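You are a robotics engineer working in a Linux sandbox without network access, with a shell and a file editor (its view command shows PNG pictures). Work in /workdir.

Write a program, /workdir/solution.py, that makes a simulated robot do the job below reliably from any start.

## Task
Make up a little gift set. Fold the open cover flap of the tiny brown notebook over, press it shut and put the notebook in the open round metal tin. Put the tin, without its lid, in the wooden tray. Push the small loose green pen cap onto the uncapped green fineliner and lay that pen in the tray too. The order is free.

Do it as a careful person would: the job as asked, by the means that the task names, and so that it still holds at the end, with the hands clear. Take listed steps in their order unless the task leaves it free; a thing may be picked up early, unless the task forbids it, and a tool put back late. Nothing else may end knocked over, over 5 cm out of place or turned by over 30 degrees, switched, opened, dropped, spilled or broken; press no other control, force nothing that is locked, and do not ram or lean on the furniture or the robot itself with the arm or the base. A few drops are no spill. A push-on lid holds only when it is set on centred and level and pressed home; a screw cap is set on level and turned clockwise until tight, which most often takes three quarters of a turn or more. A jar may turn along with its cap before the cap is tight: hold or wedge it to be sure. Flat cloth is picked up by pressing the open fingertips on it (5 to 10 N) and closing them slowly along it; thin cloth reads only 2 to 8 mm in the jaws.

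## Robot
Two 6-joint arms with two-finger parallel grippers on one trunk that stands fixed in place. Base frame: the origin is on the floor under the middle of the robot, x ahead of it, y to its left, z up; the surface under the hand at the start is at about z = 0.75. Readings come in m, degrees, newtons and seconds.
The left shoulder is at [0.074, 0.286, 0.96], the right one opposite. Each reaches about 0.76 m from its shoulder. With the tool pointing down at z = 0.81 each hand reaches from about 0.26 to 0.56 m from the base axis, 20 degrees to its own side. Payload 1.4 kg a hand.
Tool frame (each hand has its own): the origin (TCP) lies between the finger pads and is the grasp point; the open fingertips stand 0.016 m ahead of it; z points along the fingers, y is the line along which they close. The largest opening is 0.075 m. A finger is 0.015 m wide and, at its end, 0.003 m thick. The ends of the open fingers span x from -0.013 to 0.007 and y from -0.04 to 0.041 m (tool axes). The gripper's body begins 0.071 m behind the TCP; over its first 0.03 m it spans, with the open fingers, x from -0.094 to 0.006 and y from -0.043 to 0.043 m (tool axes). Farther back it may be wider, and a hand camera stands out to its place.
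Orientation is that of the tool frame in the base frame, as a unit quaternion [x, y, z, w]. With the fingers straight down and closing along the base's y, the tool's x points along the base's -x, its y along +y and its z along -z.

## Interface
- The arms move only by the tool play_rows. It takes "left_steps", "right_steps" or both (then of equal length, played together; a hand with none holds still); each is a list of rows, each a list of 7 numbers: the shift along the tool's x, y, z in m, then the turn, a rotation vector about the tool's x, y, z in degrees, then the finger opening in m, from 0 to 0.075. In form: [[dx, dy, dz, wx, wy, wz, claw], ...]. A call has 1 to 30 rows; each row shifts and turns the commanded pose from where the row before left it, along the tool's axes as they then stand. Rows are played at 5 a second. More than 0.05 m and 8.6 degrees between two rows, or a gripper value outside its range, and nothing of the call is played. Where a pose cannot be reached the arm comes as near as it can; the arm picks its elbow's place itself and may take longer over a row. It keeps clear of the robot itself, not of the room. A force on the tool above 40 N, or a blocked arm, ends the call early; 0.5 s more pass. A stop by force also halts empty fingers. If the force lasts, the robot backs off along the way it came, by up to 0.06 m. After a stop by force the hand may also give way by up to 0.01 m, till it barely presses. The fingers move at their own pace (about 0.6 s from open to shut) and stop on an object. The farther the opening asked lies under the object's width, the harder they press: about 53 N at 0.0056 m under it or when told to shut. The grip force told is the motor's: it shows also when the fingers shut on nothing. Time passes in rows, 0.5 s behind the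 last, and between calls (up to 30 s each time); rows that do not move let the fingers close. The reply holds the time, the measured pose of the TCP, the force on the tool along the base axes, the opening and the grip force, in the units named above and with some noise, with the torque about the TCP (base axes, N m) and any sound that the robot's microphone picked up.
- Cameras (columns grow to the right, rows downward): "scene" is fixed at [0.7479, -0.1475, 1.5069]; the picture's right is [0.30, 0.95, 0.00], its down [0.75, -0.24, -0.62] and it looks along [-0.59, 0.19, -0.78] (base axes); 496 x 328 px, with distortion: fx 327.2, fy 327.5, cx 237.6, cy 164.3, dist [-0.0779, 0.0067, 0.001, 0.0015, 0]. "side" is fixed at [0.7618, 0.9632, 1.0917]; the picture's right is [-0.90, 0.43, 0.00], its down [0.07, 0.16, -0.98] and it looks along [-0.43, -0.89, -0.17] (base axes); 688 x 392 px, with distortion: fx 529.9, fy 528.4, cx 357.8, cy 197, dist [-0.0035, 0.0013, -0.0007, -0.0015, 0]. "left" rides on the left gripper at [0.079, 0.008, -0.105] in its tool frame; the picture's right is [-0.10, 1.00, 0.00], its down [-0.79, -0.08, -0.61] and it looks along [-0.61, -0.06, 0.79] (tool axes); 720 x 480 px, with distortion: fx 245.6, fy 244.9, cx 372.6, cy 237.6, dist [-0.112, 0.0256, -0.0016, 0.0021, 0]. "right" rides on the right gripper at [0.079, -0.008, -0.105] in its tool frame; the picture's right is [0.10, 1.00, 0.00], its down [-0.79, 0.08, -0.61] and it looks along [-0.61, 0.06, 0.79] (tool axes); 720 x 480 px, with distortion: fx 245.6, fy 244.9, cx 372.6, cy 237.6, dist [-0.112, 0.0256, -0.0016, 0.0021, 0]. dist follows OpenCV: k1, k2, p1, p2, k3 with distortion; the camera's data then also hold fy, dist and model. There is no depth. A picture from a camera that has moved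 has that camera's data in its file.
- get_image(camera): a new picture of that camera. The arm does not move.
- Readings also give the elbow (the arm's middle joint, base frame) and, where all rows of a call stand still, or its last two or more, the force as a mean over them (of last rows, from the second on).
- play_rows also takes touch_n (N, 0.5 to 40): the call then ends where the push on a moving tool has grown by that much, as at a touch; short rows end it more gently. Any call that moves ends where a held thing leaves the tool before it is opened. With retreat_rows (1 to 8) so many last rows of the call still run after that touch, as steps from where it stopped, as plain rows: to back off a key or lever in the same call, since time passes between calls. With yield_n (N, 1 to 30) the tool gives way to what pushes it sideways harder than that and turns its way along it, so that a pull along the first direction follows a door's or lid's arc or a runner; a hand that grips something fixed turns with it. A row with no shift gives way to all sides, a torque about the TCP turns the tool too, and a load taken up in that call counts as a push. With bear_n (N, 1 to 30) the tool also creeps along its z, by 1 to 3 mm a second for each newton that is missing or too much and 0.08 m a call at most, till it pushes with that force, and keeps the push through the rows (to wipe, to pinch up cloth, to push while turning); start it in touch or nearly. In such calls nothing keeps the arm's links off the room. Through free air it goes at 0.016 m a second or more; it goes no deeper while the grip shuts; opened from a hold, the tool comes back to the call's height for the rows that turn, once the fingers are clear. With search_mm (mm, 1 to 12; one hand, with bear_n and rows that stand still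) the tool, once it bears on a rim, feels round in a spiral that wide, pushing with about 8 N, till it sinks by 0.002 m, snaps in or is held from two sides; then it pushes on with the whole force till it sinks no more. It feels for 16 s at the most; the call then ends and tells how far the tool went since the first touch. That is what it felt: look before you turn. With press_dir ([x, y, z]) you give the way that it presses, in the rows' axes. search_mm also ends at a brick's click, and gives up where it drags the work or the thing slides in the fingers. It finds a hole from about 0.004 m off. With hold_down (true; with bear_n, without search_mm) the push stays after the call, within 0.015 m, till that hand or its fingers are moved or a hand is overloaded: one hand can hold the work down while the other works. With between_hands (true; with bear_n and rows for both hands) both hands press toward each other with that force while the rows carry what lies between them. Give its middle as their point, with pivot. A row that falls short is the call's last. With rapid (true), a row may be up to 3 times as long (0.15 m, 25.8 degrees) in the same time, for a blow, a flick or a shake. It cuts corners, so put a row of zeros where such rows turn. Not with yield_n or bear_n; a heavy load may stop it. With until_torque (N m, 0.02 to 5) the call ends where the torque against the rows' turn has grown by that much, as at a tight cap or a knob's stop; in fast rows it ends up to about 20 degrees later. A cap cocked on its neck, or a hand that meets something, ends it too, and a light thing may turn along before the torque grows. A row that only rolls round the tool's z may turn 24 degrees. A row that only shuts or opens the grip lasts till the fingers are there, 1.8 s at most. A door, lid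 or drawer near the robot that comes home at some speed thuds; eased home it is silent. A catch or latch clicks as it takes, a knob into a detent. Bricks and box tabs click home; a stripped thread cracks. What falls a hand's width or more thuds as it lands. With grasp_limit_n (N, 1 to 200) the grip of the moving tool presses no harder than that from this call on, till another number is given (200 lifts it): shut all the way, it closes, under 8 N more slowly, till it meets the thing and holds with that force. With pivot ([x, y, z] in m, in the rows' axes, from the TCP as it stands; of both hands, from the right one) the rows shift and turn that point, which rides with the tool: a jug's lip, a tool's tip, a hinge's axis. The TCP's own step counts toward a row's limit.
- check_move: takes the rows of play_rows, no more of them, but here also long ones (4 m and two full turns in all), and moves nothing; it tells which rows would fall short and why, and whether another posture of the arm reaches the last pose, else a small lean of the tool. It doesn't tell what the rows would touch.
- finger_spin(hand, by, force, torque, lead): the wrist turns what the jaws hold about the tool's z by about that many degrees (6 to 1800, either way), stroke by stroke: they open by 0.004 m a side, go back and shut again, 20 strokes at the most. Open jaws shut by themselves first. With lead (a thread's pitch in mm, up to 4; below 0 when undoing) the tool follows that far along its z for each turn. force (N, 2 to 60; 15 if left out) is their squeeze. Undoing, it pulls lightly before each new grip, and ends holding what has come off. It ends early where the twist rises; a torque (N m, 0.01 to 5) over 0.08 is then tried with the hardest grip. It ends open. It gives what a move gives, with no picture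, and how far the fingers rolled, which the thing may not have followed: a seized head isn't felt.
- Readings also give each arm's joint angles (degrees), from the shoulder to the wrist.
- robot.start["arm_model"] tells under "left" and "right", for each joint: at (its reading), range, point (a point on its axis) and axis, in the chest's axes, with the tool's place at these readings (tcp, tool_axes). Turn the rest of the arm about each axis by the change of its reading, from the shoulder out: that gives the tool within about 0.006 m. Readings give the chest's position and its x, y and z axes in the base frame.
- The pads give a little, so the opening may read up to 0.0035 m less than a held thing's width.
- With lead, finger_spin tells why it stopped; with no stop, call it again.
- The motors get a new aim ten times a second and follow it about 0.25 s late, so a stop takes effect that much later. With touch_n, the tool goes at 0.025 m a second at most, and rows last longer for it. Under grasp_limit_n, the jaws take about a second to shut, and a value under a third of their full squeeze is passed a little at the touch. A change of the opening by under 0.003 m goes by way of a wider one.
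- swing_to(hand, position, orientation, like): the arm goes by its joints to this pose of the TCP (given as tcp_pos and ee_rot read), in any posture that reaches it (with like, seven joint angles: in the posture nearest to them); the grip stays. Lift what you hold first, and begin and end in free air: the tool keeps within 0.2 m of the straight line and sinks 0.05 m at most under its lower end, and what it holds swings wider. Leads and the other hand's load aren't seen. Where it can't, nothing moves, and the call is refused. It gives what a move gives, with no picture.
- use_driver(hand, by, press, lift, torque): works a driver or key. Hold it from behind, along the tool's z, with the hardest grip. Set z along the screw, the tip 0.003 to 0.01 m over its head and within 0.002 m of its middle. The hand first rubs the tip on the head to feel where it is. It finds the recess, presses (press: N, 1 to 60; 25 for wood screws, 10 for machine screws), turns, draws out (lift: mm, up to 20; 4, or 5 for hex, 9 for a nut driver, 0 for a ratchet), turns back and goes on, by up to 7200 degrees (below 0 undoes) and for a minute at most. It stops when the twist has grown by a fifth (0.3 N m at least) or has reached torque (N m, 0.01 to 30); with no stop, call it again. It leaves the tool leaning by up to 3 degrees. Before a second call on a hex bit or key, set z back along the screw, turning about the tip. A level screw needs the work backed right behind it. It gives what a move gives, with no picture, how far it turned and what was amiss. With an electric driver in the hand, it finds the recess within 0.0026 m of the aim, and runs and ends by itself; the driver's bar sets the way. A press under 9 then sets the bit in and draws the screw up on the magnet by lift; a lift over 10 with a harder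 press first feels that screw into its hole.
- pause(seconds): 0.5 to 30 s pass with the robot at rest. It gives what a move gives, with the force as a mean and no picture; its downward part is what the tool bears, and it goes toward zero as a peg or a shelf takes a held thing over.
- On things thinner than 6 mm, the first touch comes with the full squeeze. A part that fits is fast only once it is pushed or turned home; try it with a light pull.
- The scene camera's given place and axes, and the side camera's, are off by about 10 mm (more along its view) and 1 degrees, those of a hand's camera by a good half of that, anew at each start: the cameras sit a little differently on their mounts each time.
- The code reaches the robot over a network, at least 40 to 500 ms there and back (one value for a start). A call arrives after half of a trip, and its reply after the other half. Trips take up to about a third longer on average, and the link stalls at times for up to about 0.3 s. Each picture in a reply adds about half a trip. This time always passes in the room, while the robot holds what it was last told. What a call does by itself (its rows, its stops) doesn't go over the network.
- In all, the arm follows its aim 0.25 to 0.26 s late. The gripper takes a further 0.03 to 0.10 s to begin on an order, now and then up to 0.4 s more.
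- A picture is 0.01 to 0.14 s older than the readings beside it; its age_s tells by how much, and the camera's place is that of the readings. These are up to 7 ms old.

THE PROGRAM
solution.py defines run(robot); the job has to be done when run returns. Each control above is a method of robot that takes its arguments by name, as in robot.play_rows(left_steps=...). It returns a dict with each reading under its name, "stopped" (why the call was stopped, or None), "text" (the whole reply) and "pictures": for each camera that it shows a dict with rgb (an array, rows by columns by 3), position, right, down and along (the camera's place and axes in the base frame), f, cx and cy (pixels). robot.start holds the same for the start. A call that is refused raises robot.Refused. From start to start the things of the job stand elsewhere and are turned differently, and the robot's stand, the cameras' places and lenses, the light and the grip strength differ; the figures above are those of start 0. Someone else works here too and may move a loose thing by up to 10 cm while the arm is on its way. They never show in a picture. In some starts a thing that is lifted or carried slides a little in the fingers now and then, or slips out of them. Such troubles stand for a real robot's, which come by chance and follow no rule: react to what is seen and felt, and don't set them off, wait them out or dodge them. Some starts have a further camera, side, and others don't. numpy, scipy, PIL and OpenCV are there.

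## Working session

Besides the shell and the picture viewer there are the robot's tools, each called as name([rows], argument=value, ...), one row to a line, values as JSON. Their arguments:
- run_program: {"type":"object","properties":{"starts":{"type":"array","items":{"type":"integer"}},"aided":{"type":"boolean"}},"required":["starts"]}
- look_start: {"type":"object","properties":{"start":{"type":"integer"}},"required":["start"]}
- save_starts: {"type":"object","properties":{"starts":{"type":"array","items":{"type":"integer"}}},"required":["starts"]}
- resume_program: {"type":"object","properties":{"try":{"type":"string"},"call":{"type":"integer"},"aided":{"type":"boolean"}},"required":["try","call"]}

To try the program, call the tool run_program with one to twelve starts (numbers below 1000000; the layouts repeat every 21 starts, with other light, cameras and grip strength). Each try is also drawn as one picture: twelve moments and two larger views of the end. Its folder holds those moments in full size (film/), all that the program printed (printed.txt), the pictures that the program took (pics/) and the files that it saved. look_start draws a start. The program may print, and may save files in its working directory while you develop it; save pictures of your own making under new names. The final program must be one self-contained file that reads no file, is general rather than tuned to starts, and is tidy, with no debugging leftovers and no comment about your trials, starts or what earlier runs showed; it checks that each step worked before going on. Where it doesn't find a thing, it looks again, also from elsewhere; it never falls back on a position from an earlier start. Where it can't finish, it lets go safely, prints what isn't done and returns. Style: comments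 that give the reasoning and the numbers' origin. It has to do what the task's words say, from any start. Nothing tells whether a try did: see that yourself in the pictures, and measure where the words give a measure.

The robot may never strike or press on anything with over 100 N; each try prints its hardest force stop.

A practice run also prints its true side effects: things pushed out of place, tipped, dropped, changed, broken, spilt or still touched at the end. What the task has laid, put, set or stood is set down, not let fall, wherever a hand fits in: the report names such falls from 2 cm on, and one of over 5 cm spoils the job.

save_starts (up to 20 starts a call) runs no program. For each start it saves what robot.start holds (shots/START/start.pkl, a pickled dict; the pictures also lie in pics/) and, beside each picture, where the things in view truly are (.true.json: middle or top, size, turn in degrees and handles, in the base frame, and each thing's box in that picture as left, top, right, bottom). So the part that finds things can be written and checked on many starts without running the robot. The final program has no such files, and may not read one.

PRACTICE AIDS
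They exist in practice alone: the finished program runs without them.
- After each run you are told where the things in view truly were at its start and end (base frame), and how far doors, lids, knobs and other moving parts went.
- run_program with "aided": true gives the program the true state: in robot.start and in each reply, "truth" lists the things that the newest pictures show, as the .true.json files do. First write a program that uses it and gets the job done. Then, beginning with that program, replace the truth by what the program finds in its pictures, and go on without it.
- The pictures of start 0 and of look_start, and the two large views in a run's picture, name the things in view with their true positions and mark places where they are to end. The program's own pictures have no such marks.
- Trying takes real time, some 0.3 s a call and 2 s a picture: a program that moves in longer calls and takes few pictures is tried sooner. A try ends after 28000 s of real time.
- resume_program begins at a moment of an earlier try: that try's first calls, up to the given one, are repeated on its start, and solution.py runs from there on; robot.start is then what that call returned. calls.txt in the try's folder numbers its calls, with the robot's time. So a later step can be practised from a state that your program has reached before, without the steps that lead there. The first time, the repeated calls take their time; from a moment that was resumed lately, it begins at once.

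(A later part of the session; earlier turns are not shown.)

View /workdir/v/a.png

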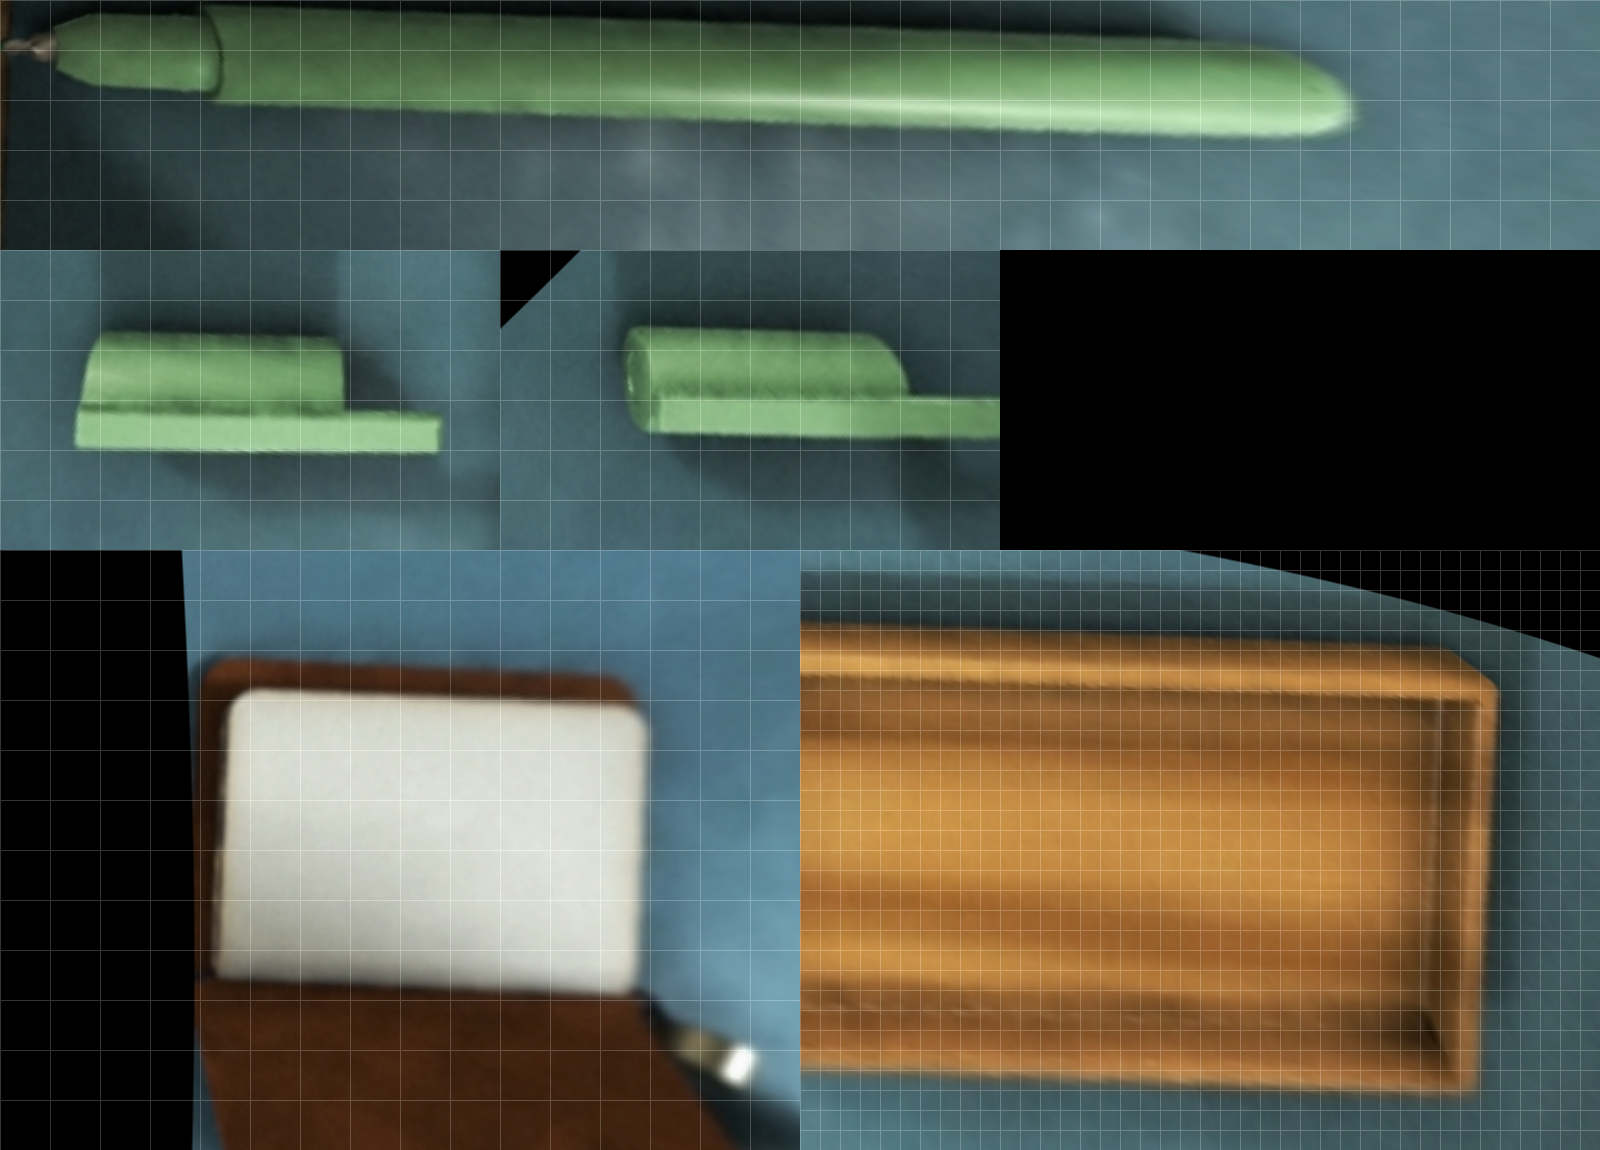

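```bash
cd /workdir && ls -la . src tools runs && cat src/a_core.py src/ab_vision.py
```

```text
.:
total 60
drwxr-xr-x  9 agent agent  4096 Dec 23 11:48 .
drwxr-xr-x 22 root  root   4096 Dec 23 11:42 ..
drwxr-xr-x  2 agent agent  4096 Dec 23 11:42 pics
drwxr-xr-x 10 agent agent  4096 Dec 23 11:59 runs
drwxr-xr-x 43 agent agent  4096 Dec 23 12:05 shots
-rw-r--r--  1 agent agent 23747 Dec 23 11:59 solution.py
drwxr-xr-x  2 agent agent  4096 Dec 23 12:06 src
drwxr-xr-x  3 agent agent  4096 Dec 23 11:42 start0
drwxr-xr-x  2 agent agent  4096 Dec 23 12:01 tools
drwxr-xr-x  2 agent agent  4096 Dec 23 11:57 v

runs:
total 40
drwxr-xr-x 10 agent agent 4096 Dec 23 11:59 .
drwxr-xr-x  9 agent agent 4096 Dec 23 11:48 ..
drwxr-xr-x  4 agent agent 4096 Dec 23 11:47 003_start1
drwxr-xr-x  4 agent agent 4096 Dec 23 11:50 004_start7
drwxr-xr-x  4 agent agent 4096 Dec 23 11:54 005_start1
drwxr-xr-x  4 agent agent 4096 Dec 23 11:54 005_start16
drwxr-xr-x  4 agent agent 4096 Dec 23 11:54 005_start7
drwxr-xr-x  4 agent agent 4096 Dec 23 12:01 006_start1
drwxr-xr-x  4 agent agent 4096 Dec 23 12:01 006_start16
drwxr-xr-x  4 agent agent 4096 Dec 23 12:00 006_start7

src:
total 68
drwxr-xr-x 2 agent agent 4096 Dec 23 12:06 .
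drwxr-xr-x 9 agent agent 4096 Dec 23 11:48 ..
-rw-r--r-- 1 agent agent 7853 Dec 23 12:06 a_core.py
-rw-r--r-- 1 agent agent 8895 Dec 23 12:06 ab_vision.py
-rw-r--r-- 1 agent agent 5906 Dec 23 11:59 b_calib.py
-rw-r--r-- 1 agent agent 6285 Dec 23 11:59 c_arm.py
-rw-r--r-- 1 agent agent 3441 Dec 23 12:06 dev.py
-rw-r--r-- 1 agent agent  862 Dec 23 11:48 e1.py
-rw-r--r-- 1 agent agent  913 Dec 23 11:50 e2.py
-rw-r--r-- 1 agent agent  344 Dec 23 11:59 e3.py
-rw-r--r-- 1 agent agent 4455 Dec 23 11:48 lib0.py

tools:
total 40
drwxr-xr-x 2 agent agent 4096 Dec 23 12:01 .
drwxr-xr-x 9 agent agent 4096 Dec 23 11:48 ..
-rw-r--r-- 1 agent agent 2815 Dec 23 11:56 fit1.py
-rw-r--r-- 1 agent agent 1938 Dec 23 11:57 fit2.py
-rw-r--r-- 1 agent agent 1458 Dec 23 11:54 geo.py
-rw-r--r-- 1 agent agent  474 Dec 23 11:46 mont.py
-rw-r--r-- 1 agent agent 2529 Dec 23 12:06 off.py
-rw-r--r-- 1 agent agent  824 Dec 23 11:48 pv.py
-rw-r--r-- 1 agent agent 1795 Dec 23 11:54 sfm.py
-rw-r--r-- 1 agent agent  734 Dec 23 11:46 summ.py
import cv2
import numpy as np
from scipy.optimize import least_squares
from scipy.spatial.transform import Rotation

TABLE = 0.75        # the desk top, from the task sheet; the calibration is anchored to it
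OPEN = 0.075        # largest opening of the jaws
TIP = 0.016         # the fingertips stand this far ahead of the TCP
UP = np.array([0.0, 0.0, 1.0])
JOINTS = [0, 1, 3, 4, 5, 6]     # the third of the seven readings is a joint that does not move


class Trouble(Exception):
    """A step did not work; the text says what was seen or felt."""


# ---------------------------------------------------------------- geometry

def unit(v):
    v = np.asarray(v, float)
    return v / np.maximum(np.linalg.norm(v, axis=-1, keepdims=True), 1e-12)


def turn(rotvec):
    return Rotation.from_rotvec(rotvec).as_matrix()


def rotvec(R):
    return Rotation.from_matrix(R).as_rotvec()


def pose(p=(0, 0, 0), R=np.eye(3)):
    T = np.eye(4)
    T[:3, :3], T[:3, 3] = R, p
    return T


def inverse(T):
    return pose(-T[:3, :3].T @ T[:3, 3], T[:3, :3].T)


def apply(T, points):
    return np.asarray(points, float) @ T[:3, :3].T + T[:3, 3]


def shifted(T, by):
    return pose(T[:3, 3] + by, T[:3, :3])


def at_height(T, z):
    return shifted(T, UP * (z - T[2, 3]))


def heading(v):
    return np.arctan2(v[1], v[0])


def level(yaw):
    return np.array([np.cos(yaw), np.sin(yaw), 0.0])


def pointing_down(yaw, pitch=0.0, roll=0.0):
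    """Tool axes with the fingers down and the camera looking toward yaw.
    Pitch swings the fingertips away from the camera's side, roll swings them to the left."""
    return turn(UP * yaw) @ turn([roll, 0, 0]) @ turn([0, -pitch, 0]) @ np.diag([-1.0, 1.0, -1.0])


# ---------------------------------------------------------------- arm model

class Chain:
    """The arm as its motors read it. Poses are those of the point between the fingertips."""

    def __init__(self, model, chest):
        self.zero = np.radians(model["at"])[JOINTS]
        self.limits = np.radians(model["range"])[JOINTS]
        self.points = np.array(model["point"])[JOINTS] + chest
        self.axes = unit(np.array(model["axis"])[JOINTS])
        axes = Rotation.from_matrix(np.transpose(model["tool_axes"])).as_matrix()
        self.tool = pose(model["tcp"] + chest, axes) @ pose(UP * TIP)

    def forward(self, q):
        """The tool's pose, and a point on and the direction of each joint's axis."""
        T, points, axes = np.eye(4), [], []
        for point, axis, angle in zip(self.points, self.axes, q - self.zero):
            points.append(T[:3, :3] @ point + T[:3, 3])
            axes.append(T[:3, :3] @ axis)
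            R = cv2.Rodrigues(axis * angle)[0]
            T = T @ pose(point - R @ point, R)
        return T @ self.tool, np.array(points), np.array(axes)

    def solve(self, goal, q):
        """Joint angles for a pose (damped Newton steps from q), and how far they fall short."""
        for _ in range(40):
            T, points, axes = self.forward(q)
            # A radian counts as 0.2 m, the length of the hand.
            error = np.r_[goal[:3, 3] - T[:3, 3], 0.2 * rotvec(goal[:3, :3] @ T[:3, :3].T)]
            if np.linalg.norm(error) < 2e-5:
                break
            J = np.vstack([np.cross(axes, T[:3, 3] - points).T, 0.2 * axes.T])
            step = np.linalg.solve(J.T @ J + 1e-4 * np.eye(6), J.T @ error)
            q = np.clip(q + step * min(1.0, 0.5 / np.abs(step).max()), *self.limits.T)
        return q, np.linalg.norm(error)


class Errors:
    """How an arm and its camera differ from their readings. The numbers are multiples of a
    spread round an expected value, so that zero is the best guess before any picture."""

    COUNT = 20

    def __init__(self, x=np.zeros(COUNT)):
        self.offsets = 0.04 * x[:6]                         # rad; the sheet tells of 2 to 6 degrees
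        self.base = 0.004 * x[6:9]                          # m
        self.mount_shift = 0.008 * x[9:12]                  # m, in the tool's axes
        self.mount_turn = turn(0.008 * x[12:15])
        # Shoulder, elbow and two wrist joints sag with the lever of the hand's weight (rad per m).
        self.sag = np.array([0.015, 0.0, 0.1, 0.16]) + np.array([0.01, 0.02, 0.04, 0.04]) * x[15:19]
        # No weight loads the first joint, so it trails its motor by its play, either way.
        self.play = 0.002 + 0.0005 * x[19]

    def correction(self, frames, swing):
        """The rigid move that takes a pose as read to the true one."""
        T, points, axes = frames
        weight_at = 0.7 * points[5] + 0.3 * T[:3, 3]
        angles = self.offsets.copy()
        angles[0] -= self.play * swing
        angles[1:5] += self.sag * np.sum(np.cross(weight_at - points[1:5], -UP) * axes[1:5], axis=1)
        G = pose(self.base)
        for point, axis, angle in zip(points, axes, angles):
            R = cv2.Rodrigues(axis * angle)[0]
            G = G @ pose(point - R @ point, R)
        return G

    def mounted(self, nominal):
        """The camera's true pose on the tool."""
        return pose(nominal[:3, 3] + self.mount_shift, self.mount_turn @ nominal[:3, :3])


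# ---------------------------------------------------------------- pictures

class View:
    """One picture. That of a hand's camera also keeps the arm's readings."""

    def __init__(self, picture, arm=None):
        self.rgb = picture["rgb"]
        self.matrix = np.array([[picture["f"], 0, picture["cx"]],
                                [0, picture.get("fy", picture["f"]), picture["cy"]], [0, 0, 1]])
        self.dist = np.array(picture.get("dist", np.zeros(5)), float)
        axes = np.transpose([picture["right"], picture["down"], picture["along"]])
        self.read = pose(picture["position"], Rotation.from_matrix(axes).as_matrix())
        self.camera, self.side = self.read, None
        self.values = self.colours = None
        if arm:
            self.side, self.width, self.swing = arm.side, arm.width, arm.swing
            self.frames = arm.chain.forward(arm.q)
            self.mount = inverse(arm.read) @ self.read
            self.correct(arm.errors, self.mount if arm.mount is None else arm.mount)

    def correct(self, errors, mount):
        self.tool = errors.correction(self.frames, self.swing) @ self.read @ inverse(mount)
        self.camera = self.tool @ errors.mounted(mount)

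    def pixels_of_local(self, points):
        xy = points[..., :2] / np.maximum(points[..., 2:], 1e-3)
        x, y = np.moveaxis(np.clip(xy, -4, 4), -1, 0)
        k1, k2, p1, p2, k3 = self.dist
        r2 = x * x + y * y
        gain = 1 + r2 * (k1 + r2 * (k2 + r2 * k3))
        bent = np.stack([x * gain + 2 * p1 * x * y + p2 * (r2 + 2 * x * x),
                         y * gain + 2 * p2 * x * y + p1 * (r2 + 2 * y * y)], axis=-1)
        return bent * np.diag(self.matrix)[:2] + self.matrix[:2, 2]

    def pixels(self, points):
        return self.pixels_of_local(apply(inverse(self.camera), points))

    def local_rays(self, pixels):
        flat = cv2.undistortPointsIter(np.reshape(pixels, (-1, 1, 2)).astype(float), self.matrix,
                                       self.dist, None, None, (3, 50, 1e-6)).reshape(-1, 2)
        return unit(np.c_[flat, np.ones(len(flat))])

    def rays(self, pixels):
        return self.local_rays(pixels) @ self.camera[:3, :3].T

    def on_plane(self, pixels, z):
        rays = self.rays(pixels)
        reach = (z - self.camera[2, 3]) / np.minimum(rays[:, 2:], -1e-3)
        return self.camera[:3, 3] + rays * reach


def sample(image, pixels):
    """The image's values at these (column, row) places, zero outside it."""
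    grid = np.clip(pixels, -9, 9000).astype(np.float32)
    if grid.ndim == 2:
        return cv2.remap(image, grid[None], None, cv2.INTER_LINEAR)[0]
    return cv2.remap(image, grid, None, cv2.INTER_LINEAR)


# ---------------------------------------------------------------- the things
# Sizes are in m, measured on close pictures. Each shape is a list of convex lumps of points.

def box(x, y, z, corner=0.0):
    """Corner points of a block with these ranges; its upright edges may be chamfered."""
    flat = [(x[i] + (corner - 2 * corner * i) * k, y[j] + (corner - 2 * corner * j) * (1 - k))
            for i in (0, 1) for j in (0, 1) for k in ((0, 1) if corner else (0,))]
    return np.array([(*point, height) for point in flat for height in z])


def lathe(*profile):
    """Points of a round body along x, from (x, radius) pairs."""
    angles = np.linspace(0, 2 * np.pi, 20, endpoint=False)
    return np.array([(x, r * np.cos(a), r * np.sin(a)) for x, r in profile for a in angles])


# Pen and cap share a frame: its origin is the pen's shoulder, where the cap's mouth comes to sit,
# and x runs toward the nib and the cap's closed end. The cap's clip lies toward z.
PEN_RADIUS, BARREL, NIB = 0.0046, 0.118, 0.023
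CAP_RADIUS, CAP_LENGTH, CLIP_OVERHANG = 0.0048, 0.0265, 0.0105
PEN = [lathe((-BARREL, 0.0040), (-BARREL + 0.003, PEN_RADIUS), (0, PEN_RADIUS)),
       lathe((-0.002, 0.0037), (0.0125, 0.0037), (0.017, 0.0018))]       # the green parts only
CAP = [lathe((0, CAP_RADIUS), (CAP_LENGTH, CAP_RADIUS)),
       box((-CLIP_OVERHANG, CAP_LENGTH), (-0.0015, 0.0015), (0.0050, 0.0066))]

# The notebook's frame lies on the desk under its middle; x runs along the spine, y away from it.
BOOK_HALF = np.array([0.025, 0.0185])
BOOK_TOP, COVER_WIDTH = 0.008, 0.0345
HINGE = np.array([0, -0.016, 0.004])


def book_shape(angle):
    """The notebook with its cover open by this angle."""
    length, width = np.outer(BOOK_HALF, (-1, 1))
    cover = box(length, width, (BOOK_TOP - 0.0015, BOOK_TOP), 0.0015)
    return [box(length, width, (0, 0.0015), 0.0015), box((-0.023, 0.023), (-0.016, 0.0155), (0, 0.0063), 0.001),
            box(length, (width[0], HINGE[1]), (0, 0.005)), (cover - HINGE) @ turn([angle, 0, 0]).T + HINGE]


TIN_RADIUS, TIN_HEIGHT = 0.0385, 0.027      # to the middle of its rolled rim
TRAY_HALF = np.array([0.100, 0.055])
TRAY_HEIGHT, TRAY_WALL, TRAY_FLOOR = 0.018, 0.006, 0.004
TRAY = [box(*np.outer(TRAY_HALF, (-1, 1)), (0, TRAY_HEIGHT), 0.001)]


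# ---------------------------------------------------------------- outlines

class Colours:
    """Sorts pixels by colour. Their values are scaled so that the blue mat reads MAT, which takes
    out the light's and the camera's cast and leaves white paper neutral."""

    MAT = np.array([0.68, 1.0, 1.18], np.float32)

    def __init__(self, values):
        red, green, blue = np.moveaxis(values + 0.03, -1, 0)    # the offset calms the grain in the dark
        self.mat = (blue > 1.22 * red) & (blue > 0.98 * green)
        self.green = green > 1.08 * np.maximum(red, blue) + 0.025           # the pen: 0.71, 1, 0.79
        self.wood = (red > 1.1 * green) & (blue < 0.78 * green)             # the tray: 1.36, 1, 0.55
        self.brown = (red > 1.35 * green + 0.02) & (blue < 0.9 * green)     # the cover: 1.9, 1, 0.5
        self.white = (red > 1.2) & (red > 0.85 * green) & (blue > 0.8 * green)
        self.dark = (np.maximum(red, blue) < 0.62) & ~(self.mat | self.green | self.wood | self.brown)
        self.notebook = self.brown | self.white


def balanced(view):
    """The picture scaled to the mat, and its colours."""
    if view.colours is None:
        rgb = view.rgb.astype(np.float32)
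        some = rgb[::4, ::4].reshape(-1, 3)
        blueness = (some[:, 2] + 10) / (some[:, 0] + 10)
        mat = np.median(some[blueness >= min(1.25, np.percentile(blueness, 95))], axis=0)
        view.values = rgb * Colours.MAT / np.maximum(mat, 1)
        view.colours = Colours(cv2.GaussianBlur(view.values, (0, 0), 0.9))
    return view.values, view.colours


def blobs(view, colour, smallest=25):
    """The pixels (column, row) of each connected patch of a colour."""
    mask = getattr(balanced(view)[1], colour).astype(np.uint8)
    mask = cv2.morphologyEx(mask, cv2.MORPH_OPEN, np.ones((3, 3)))
    mask = cv2.morphologyEx(mask, cv2.MORPH_CLOSE, np.ones((5, 5) if colour == "notebook" else (3, 3)))
    labels, stats = cv2.connectedComponentsWithStats(mask)[1:3]
    return [np.argwhere(labels[top:top + height, left:left + width] == label)[:, ::-1] + [left, top]
            for label, (left, top, width, height, area) in enumerate(stats) if label and area >= smallest]


class Outline:
    """The edge of a patch as rays from the camera, given in some frame (the room's if none)."""

    def __init__(self, view, patch, frame=np.eye(4)):
        values = balanced(view)[0]
        self.view, self.patch, self.frame = view, patch, frame
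        corner = patch.min(axis=0) - 8
        mask = np.zeros((np.ptp(patch, axis=0) + 17)[::-1], np.uint8)
        mask[patch[:, 1] - corner[1], patch[:, 0] - corner[0]] = 1
        edge = np.vstack(cv2.findContours(mask, cv2.RETR_EXTERNAL, cv2.CHAIN_APPROX_NONE)[0])[:, 0]
        edge = edge[::1 + len(edge) // 240]
        slope = np.gradient(cv2.GaussianBlur(mask.astype(np.float32), (0, 0), 1.5))
        outward = -unit(np.stack([slope[k][edge[:, 1], edge[:, 0]] for k in (1, 0)], axis=1))
        # The true edge lies where the colour is half-way between those inside and outside.
        steps = np.linspace(-2, 3, 11)
        profile = sample(values, (edge + corner)[:, None] + steps[:, None] * outward[:, None])
        change = profile[:, :1] - profile[:, -1:]
        share = np.sum((profile - profile[:, -1:]) * change, axis=2) / (np.sum(change ** 2, axis=2) + 1e-6)
        self.pixels = edge + corner + outward * (steps[0] - 0.25 + 0.5 * np.clip(share, 0, 1).sum(axis=1))[:, None]
        # Where a black gripper or the picture's border ends the patch, the thing may go on behind it.
        self.free = ~Colours(sample(cv2.blur(values, (3, 3)), self.pixels + 3.5 * outward)).dark
        camera = inverse(frame) @ view.camera
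        self.origin = camera[:3, 3]
        self.rays = view.local_rays(self.pixels) @ camera[:3, :3].T
        middle = unit(self.rays.mean(axis=0))
        across = unit(np.cross(middle, camera[:3, 0]))
        self.axes = np.array([across, np.cross(middle, across), middle])

    def misses(self, lumps):
        """How many pixels each ray passes outside the lumps' silhouette (below zero: inside)."""
        outside = np.full(len(self.rays), np.inf)
        for lump in lumps:
            points = lump - self.origin
            local = points @ self.axes.T
            flat = local[:, :2] / np.maximum(local[:, 2:], 1e-3)
            hull = points[cv2.convexHull(flat.astype(np.float32), returnPoints=False)[:, 0]]
            normals = unit(np.cross(np.roll(hull, -1, axis=0), hull))
            outside = np.minimum(outside, (self.rays @ normals.T).max(axis=1))
        return self.view.matrix[0, 0] * np.where(self.free, outside, np.maximum(outside, 0))

    def agreement(self, lumps):
        """The overlap of patch and silhouette (0 to 1), and the share of the silhouette that is in sight."""
        dark = balanced(self.view)[1].dark
        drawn = np.zeros(np.add(dark.shape, 400), np.uint8)
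        for lump in lumps:
            corners = cv2.convexHull((16 * (self.view.pixels(apply(self.frame, lump)) + 200)).astype(np.int32))
            cv2.fillConvexPoly(drawn, corners, 1, shift=4)
        shown = (drawn[200:-200, 200:-200] > 0) & ~dark
        common = shown[self.patch[:, 1], self.patch[:, 0]].sum()
        return common / (shown.sum() + len(self.patch) - common), shown.sum() / max(1, drawn.sum())


def fit(shape, guess, outlines, spread, angle=0.0, angle_spread=0.0, steps=25):
    """Move a shape from a guess till its silhouette meets the outlines. spread tells how far off
    the guess may be: three shifts along the frame's axes, three turns about the thing's own.
    A shape that is a function has an angle, too. Returns the pose, the angle and the mean miss."""
    scale = np.r_[spread, angle_spread]
    loose = scale > 0

    def state(x):
        change = np.zeros(7)
        change[loose] = x * scale[loose]
        return pose(guess[:3, 3] + change[:3], guess[:3, :3] @ turn(change[3:6])), angle + change[6]

    def misses(x):
        return np.concatenate([outline.misses(placed(shape, *state(x))) for outline in outlines])

    def residuals(x):
        pixels = misses(x)
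        # Misses of more than a pixel count ever less: a shadow or a neighbour may have bitten in.
        return np.r_[np.sign(pixels) * np.sqrt(np.log1p(pixels ** 2) + 0.1 * np.abs(pixels) ** 1.5), x]

    best = least_squares(residuals, np.zeros(loose.sum()), max_nfev=steps, ftol=1e-3, diff_step=1e-4).x
    return (*state(best), np.minimum(np.abs(misses(best)), 4).mean())


def placed(shape, T, angle=0.0):
    return [apply(T, lump) for lump in (shape(angle) if callable(shape) else shape)]
```

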